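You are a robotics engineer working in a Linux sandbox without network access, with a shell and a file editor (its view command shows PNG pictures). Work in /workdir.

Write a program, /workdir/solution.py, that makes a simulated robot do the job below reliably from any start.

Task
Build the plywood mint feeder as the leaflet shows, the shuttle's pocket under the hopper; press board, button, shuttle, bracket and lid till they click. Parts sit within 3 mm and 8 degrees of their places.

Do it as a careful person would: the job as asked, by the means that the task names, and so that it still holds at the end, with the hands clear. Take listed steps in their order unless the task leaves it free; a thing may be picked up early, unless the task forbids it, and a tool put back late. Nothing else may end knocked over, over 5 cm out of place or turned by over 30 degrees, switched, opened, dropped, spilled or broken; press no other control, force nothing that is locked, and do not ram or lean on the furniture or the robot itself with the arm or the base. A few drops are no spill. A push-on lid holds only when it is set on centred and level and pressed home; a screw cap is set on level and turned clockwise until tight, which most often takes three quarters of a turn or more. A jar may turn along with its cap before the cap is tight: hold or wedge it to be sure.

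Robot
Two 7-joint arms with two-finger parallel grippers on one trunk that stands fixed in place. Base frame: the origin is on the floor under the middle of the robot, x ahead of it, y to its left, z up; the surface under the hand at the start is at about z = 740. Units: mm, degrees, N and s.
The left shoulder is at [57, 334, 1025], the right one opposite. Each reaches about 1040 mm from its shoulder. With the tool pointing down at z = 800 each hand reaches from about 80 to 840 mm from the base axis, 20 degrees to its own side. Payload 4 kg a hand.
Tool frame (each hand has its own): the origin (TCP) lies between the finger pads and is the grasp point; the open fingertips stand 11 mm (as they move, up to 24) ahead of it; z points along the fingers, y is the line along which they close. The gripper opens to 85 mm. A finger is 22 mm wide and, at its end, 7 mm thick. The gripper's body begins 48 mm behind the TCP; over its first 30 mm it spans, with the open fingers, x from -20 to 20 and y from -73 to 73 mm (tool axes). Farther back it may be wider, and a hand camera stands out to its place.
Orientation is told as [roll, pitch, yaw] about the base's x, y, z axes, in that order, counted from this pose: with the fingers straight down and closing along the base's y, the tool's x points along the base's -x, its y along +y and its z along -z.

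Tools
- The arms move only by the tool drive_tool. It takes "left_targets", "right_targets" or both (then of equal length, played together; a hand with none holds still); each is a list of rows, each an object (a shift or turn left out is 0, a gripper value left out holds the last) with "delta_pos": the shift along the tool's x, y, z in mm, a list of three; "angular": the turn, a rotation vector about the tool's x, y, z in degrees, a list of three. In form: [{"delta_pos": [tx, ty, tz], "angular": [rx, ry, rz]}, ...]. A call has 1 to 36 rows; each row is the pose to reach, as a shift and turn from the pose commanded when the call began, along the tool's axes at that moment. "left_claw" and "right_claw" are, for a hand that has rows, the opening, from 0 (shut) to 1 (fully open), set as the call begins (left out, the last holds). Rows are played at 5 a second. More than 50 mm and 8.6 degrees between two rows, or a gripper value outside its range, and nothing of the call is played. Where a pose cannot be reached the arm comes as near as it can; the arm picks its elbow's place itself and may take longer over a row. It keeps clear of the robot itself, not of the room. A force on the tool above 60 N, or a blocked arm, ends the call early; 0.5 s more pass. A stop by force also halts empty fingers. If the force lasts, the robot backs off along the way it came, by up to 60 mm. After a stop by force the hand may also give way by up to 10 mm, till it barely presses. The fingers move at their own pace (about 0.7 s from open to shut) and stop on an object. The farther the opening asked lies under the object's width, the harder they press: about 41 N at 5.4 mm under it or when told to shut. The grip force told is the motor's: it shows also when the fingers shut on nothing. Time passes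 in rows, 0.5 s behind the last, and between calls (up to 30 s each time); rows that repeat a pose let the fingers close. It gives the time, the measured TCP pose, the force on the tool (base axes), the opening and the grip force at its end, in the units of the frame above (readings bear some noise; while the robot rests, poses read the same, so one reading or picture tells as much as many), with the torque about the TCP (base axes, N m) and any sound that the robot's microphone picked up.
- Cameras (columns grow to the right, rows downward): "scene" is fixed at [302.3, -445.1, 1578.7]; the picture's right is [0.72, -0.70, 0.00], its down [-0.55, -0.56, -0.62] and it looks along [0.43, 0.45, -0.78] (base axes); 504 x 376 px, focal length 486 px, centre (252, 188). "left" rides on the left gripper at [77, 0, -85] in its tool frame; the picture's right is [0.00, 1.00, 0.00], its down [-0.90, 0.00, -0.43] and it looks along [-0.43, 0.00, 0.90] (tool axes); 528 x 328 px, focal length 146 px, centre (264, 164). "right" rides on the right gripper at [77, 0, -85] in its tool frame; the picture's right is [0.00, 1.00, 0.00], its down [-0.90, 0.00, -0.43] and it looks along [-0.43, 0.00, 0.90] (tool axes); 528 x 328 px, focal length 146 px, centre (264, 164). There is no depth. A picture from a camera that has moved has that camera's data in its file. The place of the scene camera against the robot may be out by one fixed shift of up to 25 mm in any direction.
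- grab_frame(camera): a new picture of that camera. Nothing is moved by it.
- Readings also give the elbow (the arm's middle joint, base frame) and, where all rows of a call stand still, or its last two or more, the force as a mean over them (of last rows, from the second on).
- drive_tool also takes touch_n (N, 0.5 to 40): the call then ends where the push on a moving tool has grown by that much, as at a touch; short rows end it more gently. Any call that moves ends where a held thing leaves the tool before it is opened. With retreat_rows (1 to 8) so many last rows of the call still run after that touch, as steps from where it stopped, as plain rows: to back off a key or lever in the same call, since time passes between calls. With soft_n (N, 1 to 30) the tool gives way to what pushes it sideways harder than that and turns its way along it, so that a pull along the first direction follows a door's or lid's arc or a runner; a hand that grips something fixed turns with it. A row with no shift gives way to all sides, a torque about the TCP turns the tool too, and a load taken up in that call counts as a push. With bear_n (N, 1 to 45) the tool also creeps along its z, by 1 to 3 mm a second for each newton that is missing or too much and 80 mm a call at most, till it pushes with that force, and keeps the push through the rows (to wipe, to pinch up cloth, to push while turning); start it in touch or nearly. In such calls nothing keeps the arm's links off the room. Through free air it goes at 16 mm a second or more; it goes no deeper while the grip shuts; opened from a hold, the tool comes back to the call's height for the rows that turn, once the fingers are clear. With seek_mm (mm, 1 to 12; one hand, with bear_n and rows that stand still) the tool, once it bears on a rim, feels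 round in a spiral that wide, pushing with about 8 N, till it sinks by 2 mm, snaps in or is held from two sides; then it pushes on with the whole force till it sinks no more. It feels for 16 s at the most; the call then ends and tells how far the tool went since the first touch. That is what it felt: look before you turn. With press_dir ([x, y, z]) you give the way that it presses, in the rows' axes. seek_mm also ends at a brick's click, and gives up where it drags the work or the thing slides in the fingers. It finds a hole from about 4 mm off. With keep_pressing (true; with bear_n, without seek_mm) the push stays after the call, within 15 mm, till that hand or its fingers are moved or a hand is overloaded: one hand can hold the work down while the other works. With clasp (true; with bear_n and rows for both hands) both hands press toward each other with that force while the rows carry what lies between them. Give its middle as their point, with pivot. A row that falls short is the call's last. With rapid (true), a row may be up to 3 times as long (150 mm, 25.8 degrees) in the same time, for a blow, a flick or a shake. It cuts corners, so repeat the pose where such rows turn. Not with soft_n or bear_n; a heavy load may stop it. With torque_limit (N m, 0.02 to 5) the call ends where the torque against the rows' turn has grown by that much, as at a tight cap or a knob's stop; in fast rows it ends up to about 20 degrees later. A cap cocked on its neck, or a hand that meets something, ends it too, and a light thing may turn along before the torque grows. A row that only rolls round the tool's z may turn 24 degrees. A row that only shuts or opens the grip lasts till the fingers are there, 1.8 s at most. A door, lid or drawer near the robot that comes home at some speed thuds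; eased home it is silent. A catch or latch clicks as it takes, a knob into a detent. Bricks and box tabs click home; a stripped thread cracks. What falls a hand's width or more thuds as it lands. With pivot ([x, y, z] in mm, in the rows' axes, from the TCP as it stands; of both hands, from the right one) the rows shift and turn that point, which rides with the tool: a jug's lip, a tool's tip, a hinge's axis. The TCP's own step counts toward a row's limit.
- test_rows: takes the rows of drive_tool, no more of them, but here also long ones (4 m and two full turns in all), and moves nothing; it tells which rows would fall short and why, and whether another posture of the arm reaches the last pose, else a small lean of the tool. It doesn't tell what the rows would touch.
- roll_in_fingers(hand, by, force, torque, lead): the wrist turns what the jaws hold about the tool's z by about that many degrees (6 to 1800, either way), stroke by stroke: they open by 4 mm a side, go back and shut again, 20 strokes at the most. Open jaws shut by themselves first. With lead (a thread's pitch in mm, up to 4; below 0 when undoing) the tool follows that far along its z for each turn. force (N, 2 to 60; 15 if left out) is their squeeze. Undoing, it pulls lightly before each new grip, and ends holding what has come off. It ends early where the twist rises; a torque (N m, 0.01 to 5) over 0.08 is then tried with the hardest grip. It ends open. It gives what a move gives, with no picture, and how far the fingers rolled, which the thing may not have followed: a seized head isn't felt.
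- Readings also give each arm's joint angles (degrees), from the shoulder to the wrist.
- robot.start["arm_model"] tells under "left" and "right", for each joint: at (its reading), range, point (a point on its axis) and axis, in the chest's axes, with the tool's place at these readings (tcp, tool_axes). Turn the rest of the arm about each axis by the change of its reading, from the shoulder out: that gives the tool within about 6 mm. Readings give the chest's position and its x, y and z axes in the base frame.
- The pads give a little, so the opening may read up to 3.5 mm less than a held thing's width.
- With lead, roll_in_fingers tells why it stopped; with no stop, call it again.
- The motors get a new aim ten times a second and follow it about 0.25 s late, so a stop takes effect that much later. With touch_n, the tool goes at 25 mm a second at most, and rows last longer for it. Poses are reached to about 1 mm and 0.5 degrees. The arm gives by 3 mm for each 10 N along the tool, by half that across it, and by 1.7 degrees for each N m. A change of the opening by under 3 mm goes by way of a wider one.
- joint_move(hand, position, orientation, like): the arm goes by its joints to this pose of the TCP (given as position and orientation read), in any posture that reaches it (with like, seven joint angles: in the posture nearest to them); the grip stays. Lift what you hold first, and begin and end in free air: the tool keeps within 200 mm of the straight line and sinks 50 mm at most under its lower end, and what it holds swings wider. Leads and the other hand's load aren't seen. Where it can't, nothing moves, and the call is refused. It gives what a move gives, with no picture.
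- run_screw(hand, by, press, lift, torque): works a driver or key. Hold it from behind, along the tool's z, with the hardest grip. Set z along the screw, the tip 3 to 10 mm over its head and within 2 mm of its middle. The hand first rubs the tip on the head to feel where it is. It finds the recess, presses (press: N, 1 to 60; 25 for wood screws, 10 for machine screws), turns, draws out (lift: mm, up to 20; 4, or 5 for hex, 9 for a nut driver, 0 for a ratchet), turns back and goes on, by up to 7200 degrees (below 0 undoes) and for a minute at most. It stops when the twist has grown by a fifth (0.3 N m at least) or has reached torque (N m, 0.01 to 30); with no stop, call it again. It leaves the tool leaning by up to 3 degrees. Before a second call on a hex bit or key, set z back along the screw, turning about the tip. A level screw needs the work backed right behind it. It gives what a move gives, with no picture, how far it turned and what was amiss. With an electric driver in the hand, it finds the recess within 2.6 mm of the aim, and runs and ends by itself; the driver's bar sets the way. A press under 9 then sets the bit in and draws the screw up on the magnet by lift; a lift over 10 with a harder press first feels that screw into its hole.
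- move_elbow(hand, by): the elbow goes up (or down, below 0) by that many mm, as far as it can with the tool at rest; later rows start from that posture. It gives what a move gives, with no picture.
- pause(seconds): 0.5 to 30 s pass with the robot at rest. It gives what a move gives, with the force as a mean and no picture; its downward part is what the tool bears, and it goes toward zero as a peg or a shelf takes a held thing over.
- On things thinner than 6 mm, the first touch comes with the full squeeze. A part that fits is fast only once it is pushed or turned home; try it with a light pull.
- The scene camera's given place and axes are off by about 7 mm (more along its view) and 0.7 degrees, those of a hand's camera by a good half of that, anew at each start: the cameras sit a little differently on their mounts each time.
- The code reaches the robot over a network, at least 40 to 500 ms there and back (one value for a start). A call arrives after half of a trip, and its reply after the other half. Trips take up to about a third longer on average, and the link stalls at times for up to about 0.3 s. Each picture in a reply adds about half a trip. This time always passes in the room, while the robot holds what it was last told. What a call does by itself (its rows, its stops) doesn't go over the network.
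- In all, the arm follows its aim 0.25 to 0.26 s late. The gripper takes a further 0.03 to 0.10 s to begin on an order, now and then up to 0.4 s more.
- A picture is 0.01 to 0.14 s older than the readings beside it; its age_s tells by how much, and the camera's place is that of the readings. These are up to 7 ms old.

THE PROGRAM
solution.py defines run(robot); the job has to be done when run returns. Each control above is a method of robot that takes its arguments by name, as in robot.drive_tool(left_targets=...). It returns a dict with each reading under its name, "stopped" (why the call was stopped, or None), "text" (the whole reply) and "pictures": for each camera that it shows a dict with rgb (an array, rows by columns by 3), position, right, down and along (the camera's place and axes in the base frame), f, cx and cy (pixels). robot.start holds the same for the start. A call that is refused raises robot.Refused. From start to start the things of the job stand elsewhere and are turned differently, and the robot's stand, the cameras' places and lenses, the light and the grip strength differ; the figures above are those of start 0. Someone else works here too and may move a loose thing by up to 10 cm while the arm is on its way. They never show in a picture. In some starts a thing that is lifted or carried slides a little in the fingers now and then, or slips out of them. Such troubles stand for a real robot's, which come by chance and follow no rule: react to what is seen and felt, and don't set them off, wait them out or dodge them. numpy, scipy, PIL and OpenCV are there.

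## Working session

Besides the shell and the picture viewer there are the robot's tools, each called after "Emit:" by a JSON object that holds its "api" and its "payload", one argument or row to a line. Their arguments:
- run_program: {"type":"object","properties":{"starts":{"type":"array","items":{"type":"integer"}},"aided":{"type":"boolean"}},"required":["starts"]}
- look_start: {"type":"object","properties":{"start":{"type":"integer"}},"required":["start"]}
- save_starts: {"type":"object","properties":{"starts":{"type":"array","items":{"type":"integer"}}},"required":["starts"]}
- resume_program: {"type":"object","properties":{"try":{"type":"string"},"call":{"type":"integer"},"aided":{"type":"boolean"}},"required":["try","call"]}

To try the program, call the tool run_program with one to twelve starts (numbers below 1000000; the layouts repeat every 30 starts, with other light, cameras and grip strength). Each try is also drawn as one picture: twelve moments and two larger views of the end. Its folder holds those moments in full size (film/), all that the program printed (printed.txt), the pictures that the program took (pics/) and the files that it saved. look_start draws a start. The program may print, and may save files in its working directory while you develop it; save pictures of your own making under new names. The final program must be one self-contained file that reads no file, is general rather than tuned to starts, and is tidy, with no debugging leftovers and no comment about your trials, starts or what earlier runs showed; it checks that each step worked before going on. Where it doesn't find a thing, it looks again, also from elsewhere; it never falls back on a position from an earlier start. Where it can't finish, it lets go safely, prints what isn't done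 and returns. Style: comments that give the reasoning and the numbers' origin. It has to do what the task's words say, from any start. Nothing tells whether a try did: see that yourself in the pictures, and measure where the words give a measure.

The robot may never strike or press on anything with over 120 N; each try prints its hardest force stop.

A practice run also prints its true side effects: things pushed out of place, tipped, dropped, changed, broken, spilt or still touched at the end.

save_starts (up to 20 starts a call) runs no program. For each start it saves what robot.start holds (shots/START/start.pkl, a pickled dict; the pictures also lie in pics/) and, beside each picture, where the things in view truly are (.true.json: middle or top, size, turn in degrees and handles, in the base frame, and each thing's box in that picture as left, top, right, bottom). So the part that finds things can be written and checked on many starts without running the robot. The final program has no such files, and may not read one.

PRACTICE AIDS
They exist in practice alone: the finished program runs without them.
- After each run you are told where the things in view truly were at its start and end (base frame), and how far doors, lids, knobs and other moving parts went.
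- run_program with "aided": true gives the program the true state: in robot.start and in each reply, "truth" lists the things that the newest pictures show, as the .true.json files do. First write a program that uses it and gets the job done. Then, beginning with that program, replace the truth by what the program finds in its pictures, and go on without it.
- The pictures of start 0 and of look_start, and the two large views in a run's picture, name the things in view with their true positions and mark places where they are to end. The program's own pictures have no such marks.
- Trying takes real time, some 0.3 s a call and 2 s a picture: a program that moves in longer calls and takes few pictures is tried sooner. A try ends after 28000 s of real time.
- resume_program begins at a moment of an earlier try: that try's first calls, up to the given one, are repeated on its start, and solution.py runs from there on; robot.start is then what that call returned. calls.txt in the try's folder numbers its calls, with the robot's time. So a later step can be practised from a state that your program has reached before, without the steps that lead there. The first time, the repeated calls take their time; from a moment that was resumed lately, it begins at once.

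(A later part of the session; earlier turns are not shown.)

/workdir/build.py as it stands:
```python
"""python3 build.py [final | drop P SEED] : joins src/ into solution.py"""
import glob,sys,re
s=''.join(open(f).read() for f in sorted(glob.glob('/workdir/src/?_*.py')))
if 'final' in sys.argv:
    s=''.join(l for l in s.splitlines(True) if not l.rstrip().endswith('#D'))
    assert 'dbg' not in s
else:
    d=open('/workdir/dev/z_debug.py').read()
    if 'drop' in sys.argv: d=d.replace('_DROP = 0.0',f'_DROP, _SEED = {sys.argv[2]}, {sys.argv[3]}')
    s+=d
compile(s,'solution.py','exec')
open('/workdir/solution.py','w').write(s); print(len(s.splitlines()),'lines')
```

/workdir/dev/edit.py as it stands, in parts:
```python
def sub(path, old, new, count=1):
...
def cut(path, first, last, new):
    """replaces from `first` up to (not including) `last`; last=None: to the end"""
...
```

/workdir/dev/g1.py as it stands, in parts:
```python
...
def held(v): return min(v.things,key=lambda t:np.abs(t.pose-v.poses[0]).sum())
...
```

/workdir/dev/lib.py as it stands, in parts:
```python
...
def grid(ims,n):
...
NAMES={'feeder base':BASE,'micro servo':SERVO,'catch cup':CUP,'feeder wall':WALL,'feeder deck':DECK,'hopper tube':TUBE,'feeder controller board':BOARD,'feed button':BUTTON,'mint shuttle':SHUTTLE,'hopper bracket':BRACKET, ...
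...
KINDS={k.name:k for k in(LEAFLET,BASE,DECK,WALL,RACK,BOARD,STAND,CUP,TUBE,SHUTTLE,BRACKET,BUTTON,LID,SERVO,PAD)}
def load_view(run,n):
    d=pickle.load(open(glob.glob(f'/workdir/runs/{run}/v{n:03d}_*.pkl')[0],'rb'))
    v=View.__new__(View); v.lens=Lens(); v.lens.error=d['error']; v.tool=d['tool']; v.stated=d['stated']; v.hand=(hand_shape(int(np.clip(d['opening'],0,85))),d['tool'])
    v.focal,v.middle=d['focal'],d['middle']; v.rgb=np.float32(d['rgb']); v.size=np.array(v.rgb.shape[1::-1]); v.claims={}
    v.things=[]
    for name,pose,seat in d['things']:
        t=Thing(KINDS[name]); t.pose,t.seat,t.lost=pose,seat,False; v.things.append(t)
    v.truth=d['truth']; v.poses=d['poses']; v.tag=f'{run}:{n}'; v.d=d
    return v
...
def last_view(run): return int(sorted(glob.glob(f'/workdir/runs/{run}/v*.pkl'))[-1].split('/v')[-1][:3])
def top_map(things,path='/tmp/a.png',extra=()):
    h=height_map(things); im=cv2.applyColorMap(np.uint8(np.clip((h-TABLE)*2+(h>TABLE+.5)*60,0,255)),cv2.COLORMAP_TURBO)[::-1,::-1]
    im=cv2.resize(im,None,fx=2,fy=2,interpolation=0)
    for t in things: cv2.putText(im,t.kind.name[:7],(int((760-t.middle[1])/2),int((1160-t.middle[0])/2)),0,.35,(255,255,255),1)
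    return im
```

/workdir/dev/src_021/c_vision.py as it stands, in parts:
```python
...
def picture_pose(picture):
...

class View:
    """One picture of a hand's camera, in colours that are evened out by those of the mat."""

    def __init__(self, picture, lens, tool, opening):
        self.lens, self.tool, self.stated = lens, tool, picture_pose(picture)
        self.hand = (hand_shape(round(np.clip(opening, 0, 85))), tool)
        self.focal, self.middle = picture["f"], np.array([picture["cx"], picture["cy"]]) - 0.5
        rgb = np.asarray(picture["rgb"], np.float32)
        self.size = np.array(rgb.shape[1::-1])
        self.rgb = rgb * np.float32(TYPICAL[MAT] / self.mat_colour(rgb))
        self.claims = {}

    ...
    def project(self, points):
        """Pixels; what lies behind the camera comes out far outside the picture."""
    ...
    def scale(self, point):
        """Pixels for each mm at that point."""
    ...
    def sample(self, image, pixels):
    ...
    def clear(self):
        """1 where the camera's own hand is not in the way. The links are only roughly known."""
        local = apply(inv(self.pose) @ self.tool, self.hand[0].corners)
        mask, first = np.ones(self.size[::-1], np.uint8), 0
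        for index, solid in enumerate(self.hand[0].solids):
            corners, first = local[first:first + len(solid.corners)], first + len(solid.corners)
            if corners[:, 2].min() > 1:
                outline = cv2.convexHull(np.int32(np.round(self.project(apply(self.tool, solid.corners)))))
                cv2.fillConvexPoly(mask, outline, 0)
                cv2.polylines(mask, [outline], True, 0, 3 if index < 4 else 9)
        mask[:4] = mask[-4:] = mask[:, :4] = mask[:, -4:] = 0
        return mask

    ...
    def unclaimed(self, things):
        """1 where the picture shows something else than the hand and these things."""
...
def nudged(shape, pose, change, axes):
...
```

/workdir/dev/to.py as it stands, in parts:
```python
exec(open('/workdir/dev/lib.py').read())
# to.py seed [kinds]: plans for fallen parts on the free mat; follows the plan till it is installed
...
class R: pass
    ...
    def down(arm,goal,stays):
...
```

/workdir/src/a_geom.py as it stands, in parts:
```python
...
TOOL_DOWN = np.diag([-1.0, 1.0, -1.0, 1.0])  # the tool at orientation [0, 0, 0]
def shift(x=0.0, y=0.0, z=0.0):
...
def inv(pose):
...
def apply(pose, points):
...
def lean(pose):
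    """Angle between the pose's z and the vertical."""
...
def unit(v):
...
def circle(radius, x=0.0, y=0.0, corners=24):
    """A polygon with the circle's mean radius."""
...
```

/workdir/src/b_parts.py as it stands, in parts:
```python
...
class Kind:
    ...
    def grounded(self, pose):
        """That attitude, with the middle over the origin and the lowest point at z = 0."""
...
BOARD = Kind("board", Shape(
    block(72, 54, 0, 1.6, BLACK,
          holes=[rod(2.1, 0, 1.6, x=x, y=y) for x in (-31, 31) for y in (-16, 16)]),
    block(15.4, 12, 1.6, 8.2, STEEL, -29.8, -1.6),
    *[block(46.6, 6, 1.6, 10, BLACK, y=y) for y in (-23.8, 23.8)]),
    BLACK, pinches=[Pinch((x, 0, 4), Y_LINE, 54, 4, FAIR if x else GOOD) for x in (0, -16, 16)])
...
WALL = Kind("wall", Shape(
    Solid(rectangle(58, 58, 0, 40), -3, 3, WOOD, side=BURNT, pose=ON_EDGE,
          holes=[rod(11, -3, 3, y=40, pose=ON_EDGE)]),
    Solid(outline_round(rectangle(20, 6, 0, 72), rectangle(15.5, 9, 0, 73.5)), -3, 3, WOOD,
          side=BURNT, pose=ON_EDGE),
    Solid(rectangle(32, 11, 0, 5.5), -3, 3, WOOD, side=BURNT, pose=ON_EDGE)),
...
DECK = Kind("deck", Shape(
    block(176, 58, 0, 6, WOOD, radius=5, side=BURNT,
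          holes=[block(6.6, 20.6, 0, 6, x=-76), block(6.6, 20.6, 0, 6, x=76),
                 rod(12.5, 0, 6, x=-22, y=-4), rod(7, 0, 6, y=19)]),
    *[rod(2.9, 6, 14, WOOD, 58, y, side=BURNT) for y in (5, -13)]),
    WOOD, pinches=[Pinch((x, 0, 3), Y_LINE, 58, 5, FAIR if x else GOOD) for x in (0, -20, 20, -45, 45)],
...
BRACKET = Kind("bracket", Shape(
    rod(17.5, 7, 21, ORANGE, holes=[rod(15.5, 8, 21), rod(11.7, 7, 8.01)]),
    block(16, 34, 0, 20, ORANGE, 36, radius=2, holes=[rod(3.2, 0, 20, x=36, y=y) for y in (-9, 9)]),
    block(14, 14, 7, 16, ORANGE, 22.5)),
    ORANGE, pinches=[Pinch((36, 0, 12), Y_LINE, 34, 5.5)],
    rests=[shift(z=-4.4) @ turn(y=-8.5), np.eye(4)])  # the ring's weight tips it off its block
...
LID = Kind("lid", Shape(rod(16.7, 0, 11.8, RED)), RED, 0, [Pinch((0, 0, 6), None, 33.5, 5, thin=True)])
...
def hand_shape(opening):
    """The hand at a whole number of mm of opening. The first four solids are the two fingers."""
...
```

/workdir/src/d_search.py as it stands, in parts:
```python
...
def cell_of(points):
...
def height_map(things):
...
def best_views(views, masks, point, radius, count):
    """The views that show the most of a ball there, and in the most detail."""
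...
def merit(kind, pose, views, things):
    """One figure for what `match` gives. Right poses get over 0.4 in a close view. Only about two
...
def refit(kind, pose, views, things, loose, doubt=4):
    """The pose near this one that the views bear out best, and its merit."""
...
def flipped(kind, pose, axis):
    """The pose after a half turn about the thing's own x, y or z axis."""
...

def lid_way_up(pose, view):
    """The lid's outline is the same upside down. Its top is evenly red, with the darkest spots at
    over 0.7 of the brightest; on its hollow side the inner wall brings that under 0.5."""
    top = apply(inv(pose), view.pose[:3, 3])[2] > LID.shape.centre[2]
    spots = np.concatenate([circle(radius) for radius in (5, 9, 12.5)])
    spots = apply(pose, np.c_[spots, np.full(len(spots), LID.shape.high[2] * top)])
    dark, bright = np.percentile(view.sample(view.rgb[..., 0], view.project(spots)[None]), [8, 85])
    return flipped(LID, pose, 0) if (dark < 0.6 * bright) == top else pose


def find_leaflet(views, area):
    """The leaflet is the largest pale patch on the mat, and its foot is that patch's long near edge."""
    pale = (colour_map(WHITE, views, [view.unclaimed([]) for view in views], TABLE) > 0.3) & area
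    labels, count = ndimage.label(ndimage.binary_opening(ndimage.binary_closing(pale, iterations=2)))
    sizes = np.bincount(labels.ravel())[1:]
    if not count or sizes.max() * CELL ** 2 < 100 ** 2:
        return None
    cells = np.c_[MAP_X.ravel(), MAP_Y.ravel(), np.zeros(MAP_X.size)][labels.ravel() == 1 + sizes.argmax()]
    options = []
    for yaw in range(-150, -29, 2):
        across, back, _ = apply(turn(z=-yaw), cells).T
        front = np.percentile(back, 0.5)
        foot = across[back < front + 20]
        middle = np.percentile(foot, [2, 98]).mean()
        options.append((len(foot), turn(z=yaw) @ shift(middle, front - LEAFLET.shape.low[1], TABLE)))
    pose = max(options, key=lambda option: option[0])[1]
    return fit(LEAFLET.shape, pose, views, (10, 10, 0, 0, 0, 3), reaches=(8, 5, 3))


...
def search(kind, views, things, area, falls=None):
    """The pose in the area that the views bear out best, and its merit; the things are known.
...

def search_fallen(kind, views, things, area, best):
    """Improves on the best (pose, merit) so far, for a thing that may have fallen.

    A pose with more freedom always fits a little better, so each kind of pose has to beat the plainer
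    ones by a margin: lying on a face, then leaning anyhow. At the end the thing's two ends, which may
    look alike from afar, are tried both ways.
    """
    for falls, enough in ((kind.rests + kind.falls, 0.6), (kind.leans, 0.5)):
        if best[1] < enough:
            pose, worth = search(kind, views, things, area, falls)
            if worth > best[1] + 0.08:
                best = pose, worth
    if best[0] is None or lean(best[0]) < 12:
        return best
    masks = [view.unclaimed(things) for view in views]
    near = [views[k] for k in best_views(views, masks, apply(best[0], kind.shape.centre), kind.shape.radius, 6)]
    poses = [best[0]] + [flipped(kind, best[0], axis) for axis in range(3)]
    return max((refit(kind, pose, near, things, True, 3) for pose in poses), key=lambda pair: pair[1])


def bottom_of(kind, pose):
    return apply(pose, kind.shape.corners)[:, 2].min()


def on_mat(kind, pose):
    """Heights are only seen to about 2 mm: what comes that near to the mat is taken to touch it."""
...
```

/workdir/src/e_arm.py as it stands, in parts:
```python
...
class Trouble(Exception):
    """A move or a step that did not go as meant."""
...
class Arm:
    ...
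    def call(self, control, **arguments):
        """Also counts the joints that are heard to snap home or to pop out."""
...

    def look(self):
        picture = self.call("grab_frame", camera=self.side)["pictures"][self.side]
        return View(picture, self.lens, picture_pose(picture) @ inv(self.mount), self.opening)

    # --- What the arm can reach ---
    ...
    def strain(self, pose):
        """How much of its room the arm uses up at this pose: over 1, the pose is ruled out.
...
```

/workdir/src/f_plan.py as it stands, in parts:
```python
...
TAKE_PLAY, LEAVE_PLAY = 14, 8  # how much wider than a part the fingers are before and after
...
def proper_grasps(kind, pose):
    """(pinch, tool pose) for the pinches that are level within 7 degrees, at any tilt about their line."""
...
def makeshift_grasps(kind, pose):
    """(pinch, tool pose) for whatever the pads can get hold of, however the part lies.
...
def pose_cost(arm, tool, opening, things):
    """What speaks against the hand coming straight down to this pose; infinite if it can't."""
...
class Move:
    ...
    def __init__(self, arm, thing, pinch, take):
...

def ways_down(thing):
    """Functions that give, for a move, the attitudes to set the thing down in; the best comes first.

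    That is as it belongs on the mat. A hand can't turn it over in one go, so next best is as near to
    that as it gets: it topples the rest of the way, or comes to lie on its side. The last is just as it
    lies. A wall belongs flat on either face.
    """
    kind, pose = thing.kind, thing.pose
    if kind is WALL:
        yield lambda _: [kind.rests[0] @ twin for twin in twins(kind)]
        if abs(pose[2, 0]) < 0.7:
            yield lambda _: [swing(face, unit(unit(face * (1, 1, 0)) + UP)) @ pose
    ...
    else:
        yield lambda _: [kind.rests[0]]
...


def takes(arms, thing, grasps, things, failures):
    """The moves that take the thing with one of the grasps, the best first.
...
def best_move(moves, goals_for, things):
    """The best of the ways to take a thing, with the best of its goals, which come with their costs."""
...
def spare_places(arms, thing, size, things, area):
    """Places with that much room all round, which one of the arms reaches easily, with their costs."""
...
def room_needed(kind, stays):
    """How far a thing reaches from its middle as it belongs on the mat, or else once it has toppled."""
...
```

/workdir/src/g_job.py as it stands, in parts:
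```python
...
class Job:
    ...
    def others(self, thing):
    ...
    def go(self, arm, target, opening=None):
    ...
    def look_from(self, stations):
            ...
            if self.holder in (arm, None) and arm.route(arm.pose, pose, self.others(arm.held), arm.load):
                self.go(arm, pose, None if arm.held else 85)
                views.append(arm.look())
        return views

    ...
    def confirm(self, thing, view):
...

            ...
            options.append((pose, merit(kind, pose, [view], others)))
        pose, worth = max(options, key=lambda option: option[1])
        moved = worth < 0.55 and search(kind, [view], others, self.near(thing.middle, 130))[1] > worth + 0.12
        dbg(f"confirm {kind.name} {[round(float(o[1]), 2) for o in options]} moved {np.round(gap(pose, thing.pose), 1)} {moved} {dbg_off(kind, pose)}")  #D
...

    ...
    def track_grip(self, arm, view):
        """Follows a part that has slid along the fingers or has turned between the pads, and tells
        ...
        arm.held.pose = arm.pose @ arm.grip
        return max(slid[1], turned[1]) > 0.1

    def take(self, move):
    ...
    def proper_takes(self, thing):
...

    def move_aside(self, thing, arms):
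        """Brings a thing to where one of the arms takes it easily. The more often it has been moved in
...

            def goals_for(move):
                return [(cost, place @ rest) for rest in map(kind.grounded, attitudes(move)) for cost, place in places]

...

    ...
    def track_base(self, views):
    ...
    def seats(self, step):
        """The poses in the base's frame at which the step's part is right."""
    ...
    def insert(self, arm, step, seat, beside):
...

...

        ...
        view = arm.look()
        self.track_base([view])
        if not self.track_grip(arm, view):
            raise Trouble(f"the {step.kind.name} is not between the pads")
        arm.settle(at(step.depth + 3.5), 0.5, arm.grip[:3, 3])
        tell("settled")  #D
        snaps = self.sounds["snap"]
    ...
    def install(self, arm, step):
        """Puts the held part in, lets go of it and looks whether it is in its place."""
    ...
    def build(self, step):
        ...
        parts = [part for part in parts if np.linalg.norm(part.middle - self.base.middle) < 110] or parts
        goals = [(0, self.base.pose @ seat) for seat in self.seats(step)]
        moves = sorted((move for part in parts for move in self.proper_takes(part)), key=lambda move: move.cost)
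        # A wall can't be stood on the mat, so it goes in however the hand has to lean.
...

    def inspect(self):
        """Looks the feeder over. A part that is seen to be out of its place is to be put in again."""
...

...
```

```bash
cd /workdir && grep -n "TROUBLE\|find again\|OUT OF\|set down\|take " runs/022_start2/log.txt | cut -c1-190; python3 - <<'EOF'
exec(open('/workdir/dev/lib.py').read())
ims=[]
for n in (126,127,128,129,130,131,132,133,134):
    try: v=load_view('022_start2',n)
    except Exception as e: continue
    c=v.project(np.array([683,-179,750.])).astype(int); h=int(max(14,v.scale(np.array([683,-179,750.]))*34))
    im=cv2.copyMakeBorder(np.clip(v.rgb[:,:,::-1],0,255).astype('u1'),200,200,200,200,0)[c[1]+200-h:c[1]+200+h,c[0]+200-h:c[0]+200+h]
    im=cv2.resize(im,(260,260),interpolation=cv2.INTER_CUBIC); cv2.putText(im,str(n),(3,14),0,.5,(0,255,255),1); ims.append(im)
cv2.imwrite('/tmp/a.png',grid(ims,5))
EOF
```

```text
17:(v1)[110/43] take base left tilt 15/15 pinch 0.0 w 18 cost 1.1 off [-0.5  0.4 -0.1]
20:(v3)[121/51] set down base lean 0 off [-0.4 -0.6 -0.1] force [-1.1 -2.   3.8]
23:(v5)[134/60] take board left tilt 0/0 pinch 0.0 w 54 cost 0.9 off [ 0.7 -0.3 -0.9]
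32:(v10)[180/86] take button right tilt 0/0 pinch 0.0 w 31 cost 1.8 off [0.1 1.  1.1]
41:(v15)[216/108] take cup left tilt 0/0 pinch 0.0 w 45 cost 0.9 off [0.3 0.5 1.1]
50:(v20)[250/132] take servo left tilt 15/15 pinch 0.0 w 12 cost 0.7 off [-0.2 -1.3 -0.2]
59:(v25)[284/153] take wall left tilt 0/0 pinch 0.0 w 6 cost 0.6 off [ 0.7 -0.4  0.5]
63:[289/157] TROUBLE the part left the fingers
64:[307/166] find again wall 0.91 (array([591.4, 214.9, 743.8]), -53, 90) <T [-0.5  0.1 -0.7] y-37 t90/90>
71:(v33)[355/184] take wall left tilt 0/1 pinch 0.0 w 6 cost 0.6 off [-0.7 -0.2  0.2]
80:(v38)[383/203] take wall left tilt 90/0 pinch 1.5 w 58 cost 2.1 off [ 0.3  0.8 -0.2]
83:[387/206] TROUBLE the part left the fingers
84:[403/214] find again wall 0.94 (array([591.7, 217.7, 743.7]), 47, 90) <T [-0.7 -0.7 -0.6] y-13 t90/90>
86:(v43)[413/220] take wall left tilt 105/16 pinch 1.5 w 58 cost 2.3 off [-0.1 -0.5 -0.5]
89:(v45)[427/228] set down wall lean 90 off [ 0.9  0.6 -0.2] force [-0.5  0.7  4.4]
92:(v47)[436/236] take wall left tilt 105/15 pinch 1.5 w 58 cost 2.2 off [ 0.1  0.6 -1. ]
95:(v49)[447/243] set down wall lean 90 off [0.8 0.4 0. ] force [ 0.2 -0.5  4.8]
98:(v51)[458/252] take wall left tilt 105/15 pinch 1.5 w 58 cost 2.2 off [ 1.1 -0.3  0.3]
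101:(v53)[470/259] set down wall lean 90 off [0.6 1.1 0. ] force [-0.1 -0.2  6.1]
104:(v55)[479/266] take wall left tilt 105/15 pinch 1.5 w 58 cost 2.2 off [ 0.7  0.5 -0.4]
107:(v57)[491/273] set down wall lean 90 off [ 1.1 -0.2 -0.2] force [-0.1  0.1  4.7]
110:(v59)[500/281] take wall left tilt 105/16 pinch 1.5 w 58 cost 2.2 off [ 0.3 -0.6 -0.5]
113:(v61)[512/288] set down wall lean 90 off [ 1.3  0.2 -0.4] force [-0.8  0.4  5. ]
116:(v63)[527/297] take wall left tilt 45/45 pinch 1.5 w 58 cost 3.3 off [ 0.2 -1.2 -0.7]
125:(v68)[569/321] take deck right tilt 0/0 pinch 0.0 w 58 cost 0.9 off [ 0.5 -0.8  0.5]
129:[576/325] TROUBLE the part left the fingers
130:[594/334] find again deck 0.47 (array([486.4, -45.9, 754.8]), -111, 14) <T [16.3 16.6 21.4] y1 t21/14>
139:(v76)[671/347] TROUBLE the deck is not where it was
140:[698/358] find again deck 0.45 (array([500. , -36.4, 762.5]), 70, 4) <T [ 0.5  7.7 13.5] y180 t21/4>
149:(v83)[758/371] take deck right tilt 15/15 pinch 0.0 w 58 cost 1.0 off [-0.2 -0.7  0.5]
152:[770/377] TROUBLE the base is not where it was
153:[783/384] find again base 0.10 (array([542.3, -18.9, 740. ]), -88, 0) <T [-2.3 -1.1 -0.5] y-2 t0/0>
154:(v85)(v86)(v87)[809/397] find again base 0.19 (array([540., -19., 740.]), -89, 0) <T [ 0.  -1.  -0.5] y-1 t0/0>
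157:[818/398] TROUBLE the part left the fingers
158:[834/405] find again base 0.48 (array([539.6, -19.3, 740. ]), -90, 0) <T [ 0.4 -0.7 -0.5] y-0 t0/0>
159:(v91)(v92)(v93)[855/412] find again deck 0.93 (array([ 607.1, -230.3,  749.7]), 167, 8) <T [-0.2 -0.8  0.4] y-0 t8/8>
161:(v97)[873/416] take deck right tilt 9/15 pinch 5.7 w 47 cost 6.6 off [ 0.6 -0.5 -0.9]
164:(v99)[885/423] set down deck lean 0 off [ 0.1 -0.5  0.1] force [ 0.7 -0.5  3.4]
167:(v101)[896/432] take deck right tilt 0/0 pinch 0.0 w 58 cost 0.7 off [-0.2 -1.  -0.4]
171:[902/436] TROUBLE the part left the fingers
172:[917/444] find again deck 0.94 (array([ 546.9, -328.2,  740.1]), 129, 0) <T [ 0.1 -0.7 -0.1] y-0 t0/0>
174:(v106)[932/449] take deck right tilt 0/0 pinch 0.0 w 58 cost 0.7 off [-1.1 -0.1 -0.3]
183:(v111)[964/467] take shuttle right tilt 15/15 pinch 0.0 w 15 cost 1.1 off [-0.6 -0.2  0.6]
192:(v116)[998/490] take bracket right tilt 15/23 pinch 0.0 w 34 cost 1.0 off [-1.2 -0.5  0.1]
201:(v121)[1039/512] take tube left tilt 15/15 pinch 0.0 w 28 cost 0.7 off [0.2 0.3 0.5]
210:(v126)[1073/530] TROUBLE the lid is not where it was
211:[1090/537] find again lid 0.75 (array([ 683.4, -178.6,  740. ]), 0, 0) <T [-0.4 -0.4  4.1] y0 t167/0>
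213:(v130)[1096/539] TROUBLE the lid lies the other way round
215:(v131)[1124/543] TROUBLE the lid lies the other way round
217:(v132)[1137/547] TROUBLE the lid lies the other way round
219:(v133)[1164/551] TROUBLE the lid lies the other way round
```

View /tmp/a.png

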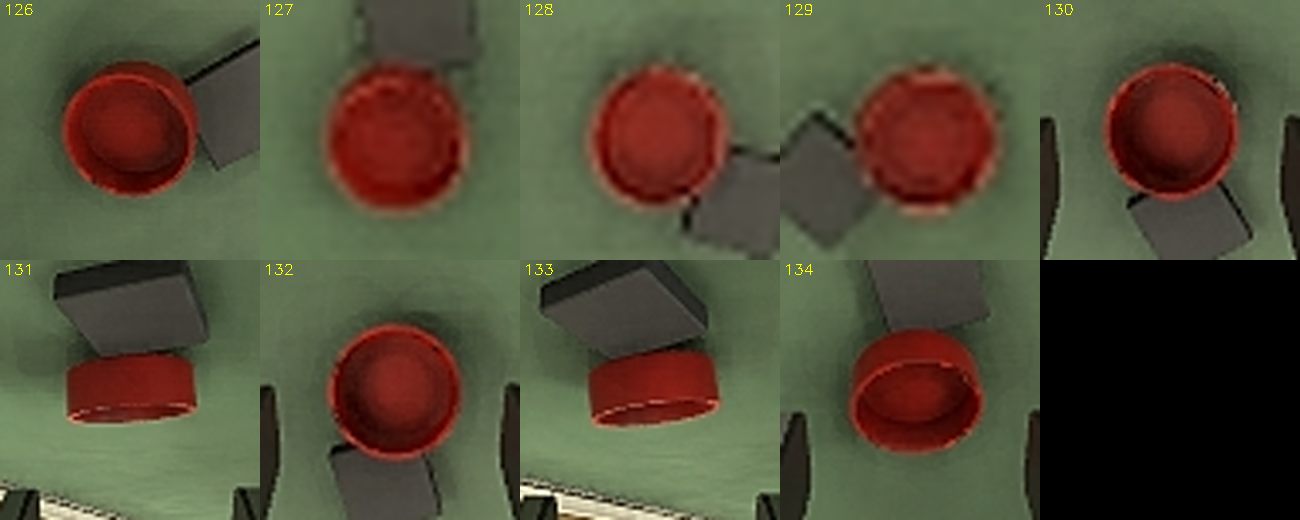

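```bash
cd /workdir && cat dev/sheet.py; sed -n 129,160p runs/022_start2/log.txt | cut -c1-210; python3 dev/sheet.py 022_start2 3 200 60 860 560 0.7 70 71 72 76 77 78 83 84 85
```

```text
import sys,cv2,numpy as np,glob
# sheet.py run cols x0 y0 x1 y1 scale ids...
run=sys.argv[1]; n=int(sys.argv[2]); x0,y0,x1,y1=map(int,sys.argv[3:7]); s=float(sys.argv[7]); ims=[]
for k in sys.argv[8:]:
    r,k=(k.split(':') if ':' in k else (run,k))
    f=glob.glob(f'/workdir/runs/{r}/v{int(k):03d}_*.jpg')[0]
    im=cv2.resize(cv2.imread(f)[y0:y1,x0:x1],None,fx=s,fy=s,interpolation=cv2.INTER_AREA if s<1 else cv2.INTER_CUBIC); cv2.putText(im,f.split('/')[-1][:-4],(3,14),0,.5,(0,255,255),1); ims.append(im)
while len(ims)%n: ims.append(ims[0]*0)
cv2.imwrite('/tmp/a.png',np.vstack([np.hstack(ims[i:i+n]) for i in range(0,len(ims),n)]))
[576/325] TROUBLE the part left the fingers
[594/334] find again deck 0.47 (array([486.4, -45.9, 754.8]), -111, 14) <T [16.3 16.6 21.4] y1 t21/14>
(v70)(v71)(v72)[634/341]   base 0.72 shift [-0.6  0.1] turn -0.13 <T [ 0.2 -0.7 -0.5] y-0 t0/0>
(v73)(v74)(v75)[634/341]   inspect board 0.30 misfit 0.27 showing 502 <T [-0.4  0.   0.7] y0 t0/1>
[634/341]   inspect button 0.04 misfit 0.51 showing 323 <T [-0.2 -1.   0.1] y0 t0/4>
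[634/341]   inspect cup 0.52 misfit 0.54 showing 198 <T [-0.8 -1.2  1.1] y0 t0/2>
[634/341]   inspect servo 0.62 misfit 0.22 showing 250 <T [-0.1 -0.1  0.8] y-0 t0/2>
[634/341]   inspect wall 0.72 misfit 0.08 showing 563 <T [-0.1  0.  -0.1] y-0 t0/0>
[634/341]   inspect wall 0.88 misfit 0.09 showing 506 <T [-0.5 -0.8  0. ] y-0 t0/1>
[671/347] confirm deck [0.04, 0.03] moved [3.5 2.7] False <T [14.5 19.3 21.5] y1 t21/17>
(v76)[671/347] TROUBLE the deck is not where it was
[698/358] find again deck 0.45 (array([500. , -36.4, 762.5]), 70, 4) <T [ 0.5  7.7 13.5] y180 t21/4>
(v77)(v78)(v79)[738/365]   base 0.74 shift [-0.1  0.1] turn -0.01 <T [ 0.3 -0.8 -0.5] y-0 t0/0>
(v80)(v81)(v82)[738/365]   inspect board 0.58 misfit 0.32 showing 322 <T [-0.2 -0.2  0.9] y0 t0/1>
[738/365]   inspect button 0.06 misfit 0.30 showing 316 <T [-0.  -0.3  0.7] y0 t0/2>
[738/365]   inspect cup 0.52 misfit 0.51 showing 192 <T [-0.2 -0.9  0.7] y0 t0/4>
[738/365]   inspect servo 0.68 misfit 0.15 showing 256 <T [ 0.  -0.2  0.9] y-1 t0/1>
[738/365]   inspect wall 0.73 misfit 0.11 showing 557 <T [ 0.  -0.1  0.2] y-0 t0/0>
[738/365]   inspect wall 0.86 misfit 0.12 showing 506 <T [-0.4 -0.8  0.3] y-0 t0/1>
[752/367] confirm deck [0.31, 0.39] moved [  1.2 179.6] False <T [ 1.8  8.2 13.4] y-1 t21/1>
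(v83)[758/371] take deck right tilt 15/15 pinch 0.0 w 58 cost 1.0 off [-0.2 -0.7  0.5]
[760/373]   grip taken deck o 54.7 f 29.7 0.07 | 0.21 [-0.7  1.3  0. ] [-0.9 -0.4  0.1] <T [  3.9  -1.1 -15.1] y180 t21/5>
(v84)[770/377]   base 0.41 shift [-0.1 -0.3] turn 0.11 <T [ 0.4 -0.5 -0.5] y-0 t0/0>
[770/377] TROUBLE the base is not where it was
[783/384] find again base 0.10 (array([542.3, -18.9, 740. ]), -88, 0) <T [-2.3 -1.1 -0.5] y-2 t0/0>
(v85)(v86)(v87)[809/397] find again base 0.19 (array([540., -19., 740.]), -89, 0) <T [ 0.  -1.  -0.5] y-1 t0/0>
(v88)(v89)(v90)[818/398]     miss right [  3.4 -25.7  15.2] 20.0 {}
[818/398]     reply right {} F [-0.3  1.8 -0.1] {'stopped': 'stopped in row 19 (right hand): the held thing left the tool; the commanded pose is now the measured one', 'heard': 'thud', 'stopped in row 19 (right
[818/398] TROUBLE the part left the fingers
[834/405] find again base 0.48 (array([539.6, -19.3, 740. ]), -90, 0) <T [ 0.4 -0.7 -0.5] y-0 t0/0>
(v91)(v92)(v93)[855/412] find again deck 0.93 (array([ 607.1, -230.3,  749.7]), 167, 8) <T [-0.2 -0.8  0.4] y-0 t8/8>
(v94)(v95)(v96)[869/414] confirm deck [0.89, 0.68] moved [0.3 0.2] False <T [-0.5 -0.8  0.3] y-0 t8/8>
```

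View /tmp/a.png

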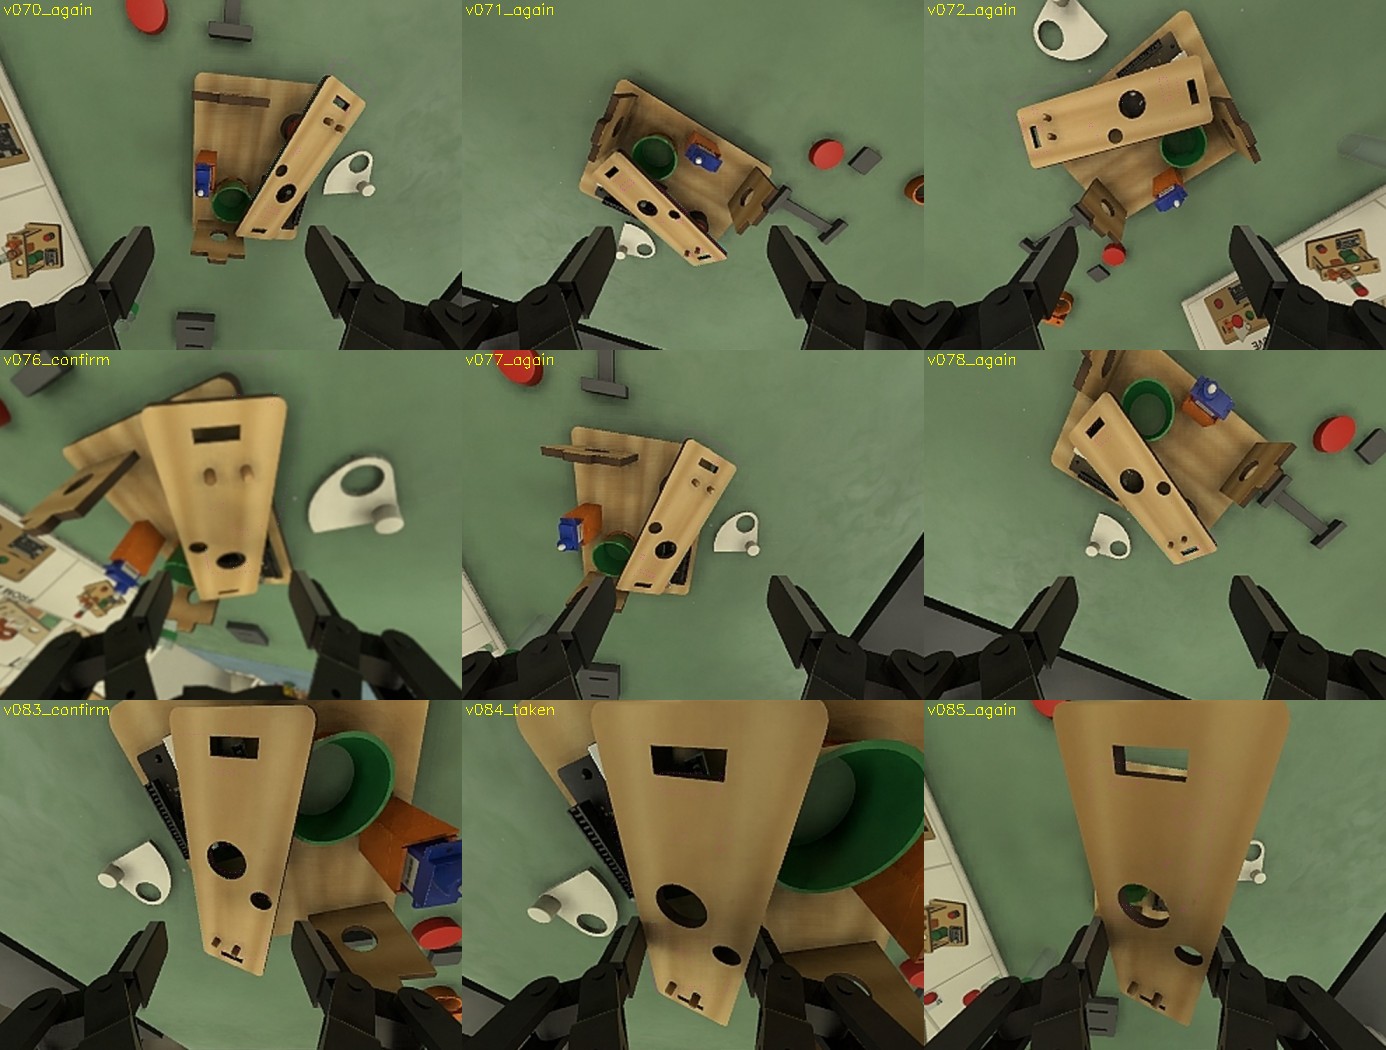

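```bash
cd /workdir && cat > dev/pol.py <<'EOF'
exec(open('/workdir/dev/lib.py').read())
def dbg_off(kind,pose,truth):
    ts=[t for t in truth if NAMES.get(t['name']) is kind]; c=apply(pose,kind.shape.centre); t=min(ts,key=lambda t:np.linalg.norm(t['centre']-c))
    return f"{(t['centre']-c).round(1)} t{t['tilt']}/{lean(pose):.0f}"
def polish(kind, best, views, things, seed, n=40):
    chance, heights = np.random.default_rng(seed), height_map(things); k=0
    for k in range(n):
        if best[1] > 0.75: break
        pose = flipped(kind, best[0], chance.integers(3)) if chance.random() < 0.25 else best[0]
        pose = nudged(kind.shape, pose, chance.normal(0, (4, 4, 4, 12, 12, 8)), np.eye(3))
        points = apply(pose, kind.shape.skin)
        pose = shift(z=chance.uniform(0.3,1)*(heights[cell_of(points)] - points[:, 2]).max()) @ pose
        best = max(best, refit(kind, pose, views, things, True, 5), key=lambda pair: pair[1])
    return best,k
for arg in sys.argv[1:]:
    run,n,name=arg.split(':'); kind=KINDS[name]; n=int(n)
    vs=[load_view(run,k) for k in (n,n+1,n+2)]; things=vs[0].things; pose=vs[0].poses[0]; best=(pose,merit(kind,pose,vs,things))
    print(arg,f"{best[1]:.2f}",dbg_off(kind,pose,vs[0].truth))
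    for seed in range(3):
        t0=time.time(); b,k=polish(kind,best,vs,things,seed); print(f"    {b[1]:.2f}",dbg_off(kind,b[0],vs[0].truth),k,f"{time.time()-t0:.0f}s",flush=True)
EOF
export OMP_NUM_THREADS=1; (python3 dev/pol.py 022_start2:70:deck 022_start2:127:lid 021_start15:3:board > /tmp/o1.txt 2>&1 & python3 dev/pol.py 022_start2:77:deck 021_start18:3:board 021_start18:30:servo 021_start13:65:lid > /tmp/o2.txt 2>&1; wait); cat /tmp/o1.txt /tmp/o2.txt
```

```text
022_start2:70:deck 0.32 [16.3 16.6 21.4] t21/14
    0.85 [ 0.2 -0.2  0.1] t21/21 37 8s
    0.84 [ 0.4 -0.3  0.3] t21/20 23 5s
    0.84 [ 0.3 -0.3  0.2] t21/20 31 6s
022_start2:127:lid 0.75 [-0.4 -0.4  4.1] t167/0
    0.79 [-0.6 -0.3  3.8] t167/5 11 1s
    0.78 [-0.4 -0.3  3.5] t167/7 2 0s
    0.78 [-0.5 -0.2  3.4] t167/8 2 0s
021_start15:3:board 0.54 [-1.3  0.5  1.1] t15/17
    0.54 [-1.3  0.5  1.1] t15/17 39 6s
    0.54 [-1.3  0.5  1.1] t15/17 39 6s
    0.55 [-1.3  0.5  1.2] t15/17 39 6s
022_start2:77:deck 0.40 [ 0.5  7.7 13.5] t21/4
    0.87 [-0.1 -0.3 -0.2] t21/20 25 5s
    0.77 [-2.7  0.5  7.3] t21/160 9 2s
    0.77 [-2.6  0.5  7.3] t21/160 7 1s
021_start18:3:board 0.54 [-0.4 -0.2  0.1] t10/12
    0.54 [-0.4 -0.2  0.1] t10/12 39 7s
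    0.54 [-0.4 -0.2  0.1] t10/12 39 6s
    0.54 [-0.4 -0.2  0.1] t10/12 39 7s
021_start18:30:servo 0.66 [-0.4  0.3  0. ] t0/0
    0.68 [-0.4  0.3  0.1] t0/1 39 3s
    0.68 [-0.4  0.3  0.1] t0/1 39 3s
    0.68 [-0.4  0.3  0.1] t0/1 39 3s
021_start13:65:lid 0.73 [ 0.  -0.   0.1] t0/0
    0.79 [ 0.7 -0.4  1.6] t0/10 13 1s
    0.80 [ 0.2 -0.1  0.3] t0/173 4 0s
    0.80 [ 0.3 -0.2  0.5] t0/7 1 0s
```

```bash
cd /workdir && python3 - <<'EOF'
import re,glob,collections,numpy as np
d=collections.defaultdict(list)
for f in glob.glob('runs/02[012]_*/log.txt'):
    for l in open(f):
        m=re.search(r'grip (taken|hover) (\w+) o \S+ f \S+ (\S+) (.*)',l)
        if m:
            ws=[float(m[3])]+[float(x) for x in re.findall(r'\| \*?(\d\.\d\d)',m[4])]
            d[m[2],m[1]].append((max(ws),f.split('/')[1]))
for k in sorted(d):
    v=sorted(d[k]); print(k,len(v),'med',v[len(v)//2][0],'low',[(a,b[1:3]+b[9:]) for a,b in v[:4]])
EOF
```

```text
('base', 'hover') 14 med 0.75 low [(0.66, '2214'), (0.67, '2114'), (0.69, '221'), (0.7, '2216')]
('base', 'taken') 14 med 0.78 low [(0.72, '2113'), (0.72, '2216'), (0.73, '222'), (0.75, '219')]
('board', 'hover') 21 med 0.56 low [(0.42, '2218'), (0.47, '2112'), (0.47, '2215'), (0.48, '2111')]
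('board', 'taken') 23 med 0.63 low [(0.49, '221'), (0.52, '2113'), (0.53, '2116'), (0.53, '2216')]
('bracket', 'hover') 31 med 0.64 low [(0.5, '2113'), (0.53, '218'), (0.54, '218'), (0.55, '218')]
('bracket', 'taken') 21 med 0.59 low [(0.5, '2113'), (0.52, '218'), (0.54, '2114'), (0.54, '221')]
('button', 'hover') 20 med 0.43 low [(0.29, '2215'), (0.33, '2216'), (0.34, '2116'), (0.36, '2214')]
('button', 'taken') 21 med 0.49 low [(0.33, '220'), (0.37, '2111'), (0.42, '2214'), (0.43, '2218')]
('cup', 'hover') 22 med 0.53 low [(0.33, '2118'), (0.38, '2216'), (0.4, '2116'), (0.41, '216')]
('cup', 'taken') 22 med 0.55 low [(0.39, '216'), (0.42, '217'), (0.44, '2113'), (0.47, '2118')]
('deck', 'hover') 24 med 0.84 low [(0.77, '2116'), (0.77, '2118'), (0.78, '2113'), (0.78, '216')]
('deck', 'taken') 29 med 0.83 low [(0.21, '222'), (0.71, '216'), (0.75, '227'), (0.76, '221')]
('lid', 'hover') 18 med 0.76 low [(0.57, '2216'), (0.63, '2113'), (0.68, '2118'), (0.69, '2117')]
('lid', 'taken') 18 med 0.72 low [(0.47, '218'), (0.59, '2116'), (0.6, '2216'), (0.63, '2117')]
('servo', 'hover') 22 med 0.41 low [(0.23, '2215'), (0.25, '2118'), (0.27, '220'), (0.28, '2216')]
('servo', 'taken') 23 med 0.46 low [(0.28, '2116'), (0.29, '2216'), (0.36, '220'), (0.36, '2215')]
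('shuttle', 'hover') 18 med 0.36 low [(0.15, '227'), (0.17, '2114'), (0.22, '216'), (0.22, '2214')]
('shuttle', 'taken') 18 med 0.53 low [(0.03, '2111'), (0.31, '2113'), (0.45, '2215'), (0.46, '2114')]
('tube', 'hover') 20 med 0.64 low [(0.16, '2114'), (0.35, '216'), (0.45, '221'), (0.49, '222')]
('tube', 'taken') 22 med 0.93 low [(0.1, '2114'), (0.72, '2214'), (0.8, '2214'), (0.81, '2114')]
('wall', 'hover') 62 med 0.75 low [(0.51, '217'), (0.59, '2214'), (0.62, '222'), (0.63, '2118')]
('wall', 'taken') 63 med 0.78 low [(0.6, '2116'), (0.63, '2116'), (0.64, '2117'), (0.64, '2216')]
```

```bash
cd /workdir && cat > /tmp/p.py <<'EOF'
exec(open('/workdir/dev/edit.py').read())
cut(D,"def search_fallen(","def bottom_of(",'''def shake(kind, best, views, things):
    """Tries poses round the best (pose, merit) so far, each lowered or lifted toward what is under it.

    A thing that lies across others is at no height or angle that could be guessed. Every fourth try is
    the other way round, since a thing's two ends may look alike from afar.
    """
    chance, heights = np.random.default_rng(0), height_map(things)
    for number in range(60):
        pose = best[0] if number % 4 else flipped(kind, best[0], number % 3)
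        if number >= 12 or number % 4:
            pose = nudged(kind.shape, pose, chance.normal(0, (4, 4, 4, 12, 12, 8)), np.eye(3))
            points = apply(pose, kind.shape.skin)
            pose = shift(z=chance.uniform(0.3, 1) * (heights[cell_of(points)] - points[:, 2]).max()) @ pose
        best = max(best, refit(kind, pose, views, things, True, 5), key=lambda pair: pair[1])
    return best


def search_fallen(kind, views, things, area, best):
    """Improves on the best (pose, merit) so far, for a thing that may have fallen.

    A pose with more freedom always fits a little better, so each kind of pose has to beat the plainer
    ones by a margin: lying on a face, then leaning, then anyhow.
    """
    for falls, enough in ((kind.rests + kind.falls, 0.6), (kind.leans, 0.5)):
        if best[1] < enough:
            pose, worth = search(kind, views, things, area, falls)
            if worth > best[1] + 0.08:
                best = pose, worth
    if best[0] is None:
        return best
    masks = [view.unclaimed(things) for view in views]
    near = [views[k] for k in best_views(views, masks, apply(best[0], kind.shape.centre), kind.shape.radius, 4)]
    before = merit(kind, best[0], near, things)
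    pose, worth = shake(kind, (best[0], before), near, things)
    return (pose, worth) if worth > before + (0.08 if lean(best[0]) < 12 else 0.01) else best


''')
cut(D,"def lid_way_up(","def find_leaflet(",'''def lid_way_up(pose, view):
    """The lid's outline is the same upside down. Its top is evenly red, with the darkest spots at
    over 0.7 of the brightest; on its hollow side the inner wall brings that under 0.5. From less than
    35 degrees over its face, that can't be told."""
    sight = unit(apply(inv(pose), view.pose[:3, 3]) - LID.shape.centre)[2]
    spots = np.concatenate([circle(radius) for radius in (5, 9, 12.5)])
    spots = apply(pose, np.c_[spots, np.full(len(spots), LID.shape.high[2] * (sight > 0))])
    dark, bright = np.percentile(view.sample(view.rgb[..., 0], view.project(spots)[None]), [8, 85])
    return flipped(LID, pose, 0) if abs(sight) > 0.57 and (dark < 0.6 * bright) == (sight > 0) else pose


''')
# mask the load
sub(C,'''    def __init__(self, picture, lens, tool, opening):
        self.lens, self.tool, self.stated = lens, tool, picture_pose(picture)
        self.hand = (hand_shape(round(np.clip(opening, 0, 85))), tool)
''','''    def __init__(self, picture, lens, tool, opening, load=()):
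        """`load` has the corners of a held thing that is only in the way, in the tool's frame."""
        self.lens, self.tool, self.stated = lens, tool, picture_pose(picture)
        self.blinds = [solid.corners for solid in hand_shape(round(np.clip(opening, 0, 85))).solids] + list(load)
''')
cut(C,"        local = apply(inv(self.pose) @ self.tool, self.hand[0].corners)","        mask[:4] =",'''        mask = np.ones(self.size[::-1], np.uint8)
        for index, corners in enumerate(self.blinds):
            pixels = self.project(apply(self.tool, corners))
            if pixels.min() > -1e4:
                outline = cv2.convexHull(np.int32(np.round(pixels)))
                cv2.fillConvexPoly(mask, outline, 0)
                cv2.polylines(mask, [outline], True, 0, 3 if index < 4 else 9)
''')
sub(E,'''    def look(self):
        picture = self.call("grab_frame", camera=self.side)["pictures"][self.side]
        return View(picture, self.lens, picture_pose(picture) @ inv(self.mount), self.opening)
''','''    def look(self, past_load=False):
        picture = self.call("grab_frame", camera=self.side)["pictures"][self.side]
        load = [apply(self.grip, self.held.kind.shape.corners)] if past_load and self.held else []
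        return View(picture, self.lens, picture_pose(picture) @ inv(self.mount), self.opening, load)
''')
sub(G,'''                self.go(arm, pose, None if arm.held else 85)
                views.append(arm.look())''','''                self.go(arm, pose, None if arm.held else 85)
                views.append(arm.look(past_load=True))''')
sub('/workdir/dev/lib.py',"v.hand=(hand_shape(int(np.clip(d['opening'],0,85))),d['tool'])","v.blinds=[s.corners for s in hand_shape(int(np.clip(d['opening'],0,85))).solids]")
# confirm
sub(G,'''        pose, worth = max(options, key=lambda option: option[1])
        moved =''','''        if thing.strayed:  # it may lie on the edge of something
            pose, worth = refit(kind, thing.pose, [view], others, True, 3)
            options.append((on_mat(kind, pose), worth - 0.12))
        pose, worth = max(options, key=lambda option: option[1])
        moved =''')
sub(G,'''        return max(slid[1], turned[1]) > 0.1
''','''        return max(slid[1], turned[1]) > (0.3 if arm.held.kind in (BOARD, WALL, DECK, BRACKET, LID) else 0.1)
''')
sub(G,'''        self.track_base([view])
        if not self.track_grip(arm, view):
            raise Trouble(f"the {step.kind.name} is not between the pads")
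''','''        if not self.track_grip(arm, view):
            raise Trouble(f"the {step.kind.name} is not between the pads as it should be")
        self.track_base([view])
''')
# lookahead
cut(G,"    def move_aside(self, thing, arms):","            def goals_for(move):",'''    def move_aside(self, thing, holds):
        """Brings a thing to where it can be taken by one of the holds. The more often it has been moved
        in vain, the more the choice of its place and heading is left to chance."""
        kind, proper = thing.kind, self.proper_takes(thing)
        makeshift = functools.cache(lambda: takes(self.arms, thing, makeshift_grasps(kind, thing.pose),
                                                  self.things, self.failures)[:96])
        arms, laid = {arm for arm, _ in holds} or self.arms, kind.grounded(kind.rests[0])
        for number, attitudes in enumerate(ways_down(thing)):
            places = [(cost + self.chance.uniform(0, thing.moves) + 3 * (number == 0 and not within(holds, place @ laid)), place)
                      for cost, place in spare_places(arms, thing, room_needed(kind, number == 0), self.things, self.area)]

''')
cut(G,"        goals = [(0, self.base.pose @ seat) for seat in self.seats(step)]\n        moves","    def inspect(",'''        goals = [self.base.pose @ seat for seat in self.seats(step)]
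        moves = sorted((move for part in parts for move in self.proper_takes(part)), key=lambda move: move.cost)
        move = best_move([move for move in moves if builds_with(step.kind, move.held)],
                         lambda _: [(0, goal) for goal in goals], self.things)
        if move:
            self.take(move)
            return self.install(move.arm, step)
        thing = moves[0].thing if moves else parts[0]
        self.move_aside(thing, holds_at(self.arms, step.kind, goals[:step.kind.folds or 1], self.others(thing)))

''')
sub(F,'''def ways_down(thing):''','''def builds_with(kind, held):
    """A part is put in with the tool about upright. A wall can't be stood on the mat to be taken so,
    and goes in however the tool has to lean."""
    return kind is WALL or lean(held @ TOOL_DOWN) < 20


def holds_at(arms, kind, poses, things):
    """The (arm, tool in the part's frame) with which a part can be put in at one of the poses."""
    return [(arm, inv(pose) @ tool) for pose in poses for pinch, tool in proper_grasps(kind, pose) for arm in arms
            if builds_with(kind, inv(pose) @ tool) and pose_cost(arm, tool, pinch.width + LEAVE_PLAY, things) < np.inf]


def within(holds, pose):
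    """Whether a part at that pose is within easy reach for one of the holds."""
    return any((pose @ held)[2, 2] < -0.6 and arm.strain(shift(z=35) @ pose @ held) < 0.93 for arm, held in holds)


def ways_down(thing):''')
EOF
python3 /tmp/p.py; grep -n "\.hand\b" src/*.py dev/z_debug.py; python3 build.py; export OMP_NUM_THREADS=1; (timeout 550 python3 dev/to.py 1 wall servo > /tmp/o1.txt 2>&1 &  timeout 550 python3 dev/to2.py 022_start2:42:wall > /tmp/o2.txt 2>&1; wait); cat /tmp/o1.txt /tmp/o2.txt; ls runs/022_start2 | grep again.pkl | tr '\n' ' ' | sed 's/_again.pkl//g'
```

```text
2230 lines
wall 90 [518. 214.] l p1.5 w58 t105/15 c2.2 -> 90>90 | l p1.5 w58 t45/45 c3.7 OK 3s
wall 90 [464. 242.] l p6.4 w58 t84/47 c8.8 -> 90>90 | l p1.5 w58 t60/30 c2.6 OK 8s
wall 157 [490. 203.] l p3.9 w6 t157/0 c4.5 -> 131>90 | l p1.5 w58 t45/45 c3.4 OK 13s
wall 180 [525. 233.] l p1.5 w58 t180/0 c2.3 -> 135>90 | l p1.5 w58 t45/45 c3.9 OK 11s
servo 90 [ 462. -213.] r p4.1 w32 t65/25 c6.1 -> 0>0 | r p0.0 w12 t0/0 c0.6 OK 8s
servo 90 [ 435. -226.] r p4.7 w35 t80/45 c6.7 -> 30>0 | r p0.0 w12 t0/0 c0.8 OK 9s
servo 74 [ 456. -298.] r p4.6 w14 t51/29 c6.7 -> 0>0 | r p0.0 w12 t15/15 c0.7 OK 6s
servo 140 [ 576. -254.] r p0.0 w12 t75/65 c3.4 -> 30>0 | r p0.0 w12 t0/0 c0.6 OK 4s
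022_start2:42:wall 90 [593. 179. 743.] l p1.5 w58 t90/0 c2.1 -> 90>90 | r p1.5 w58 t45/45 c3.9 OK 4s
v027 v028 v029 v040 v041 v042 v070 v071 v072 v077 v078 v079 v085 v086 v087 v088 v089 v090 v091 v092 v093 v094 v095 v096 v103 v104 v105 v127 v128 v129 
```

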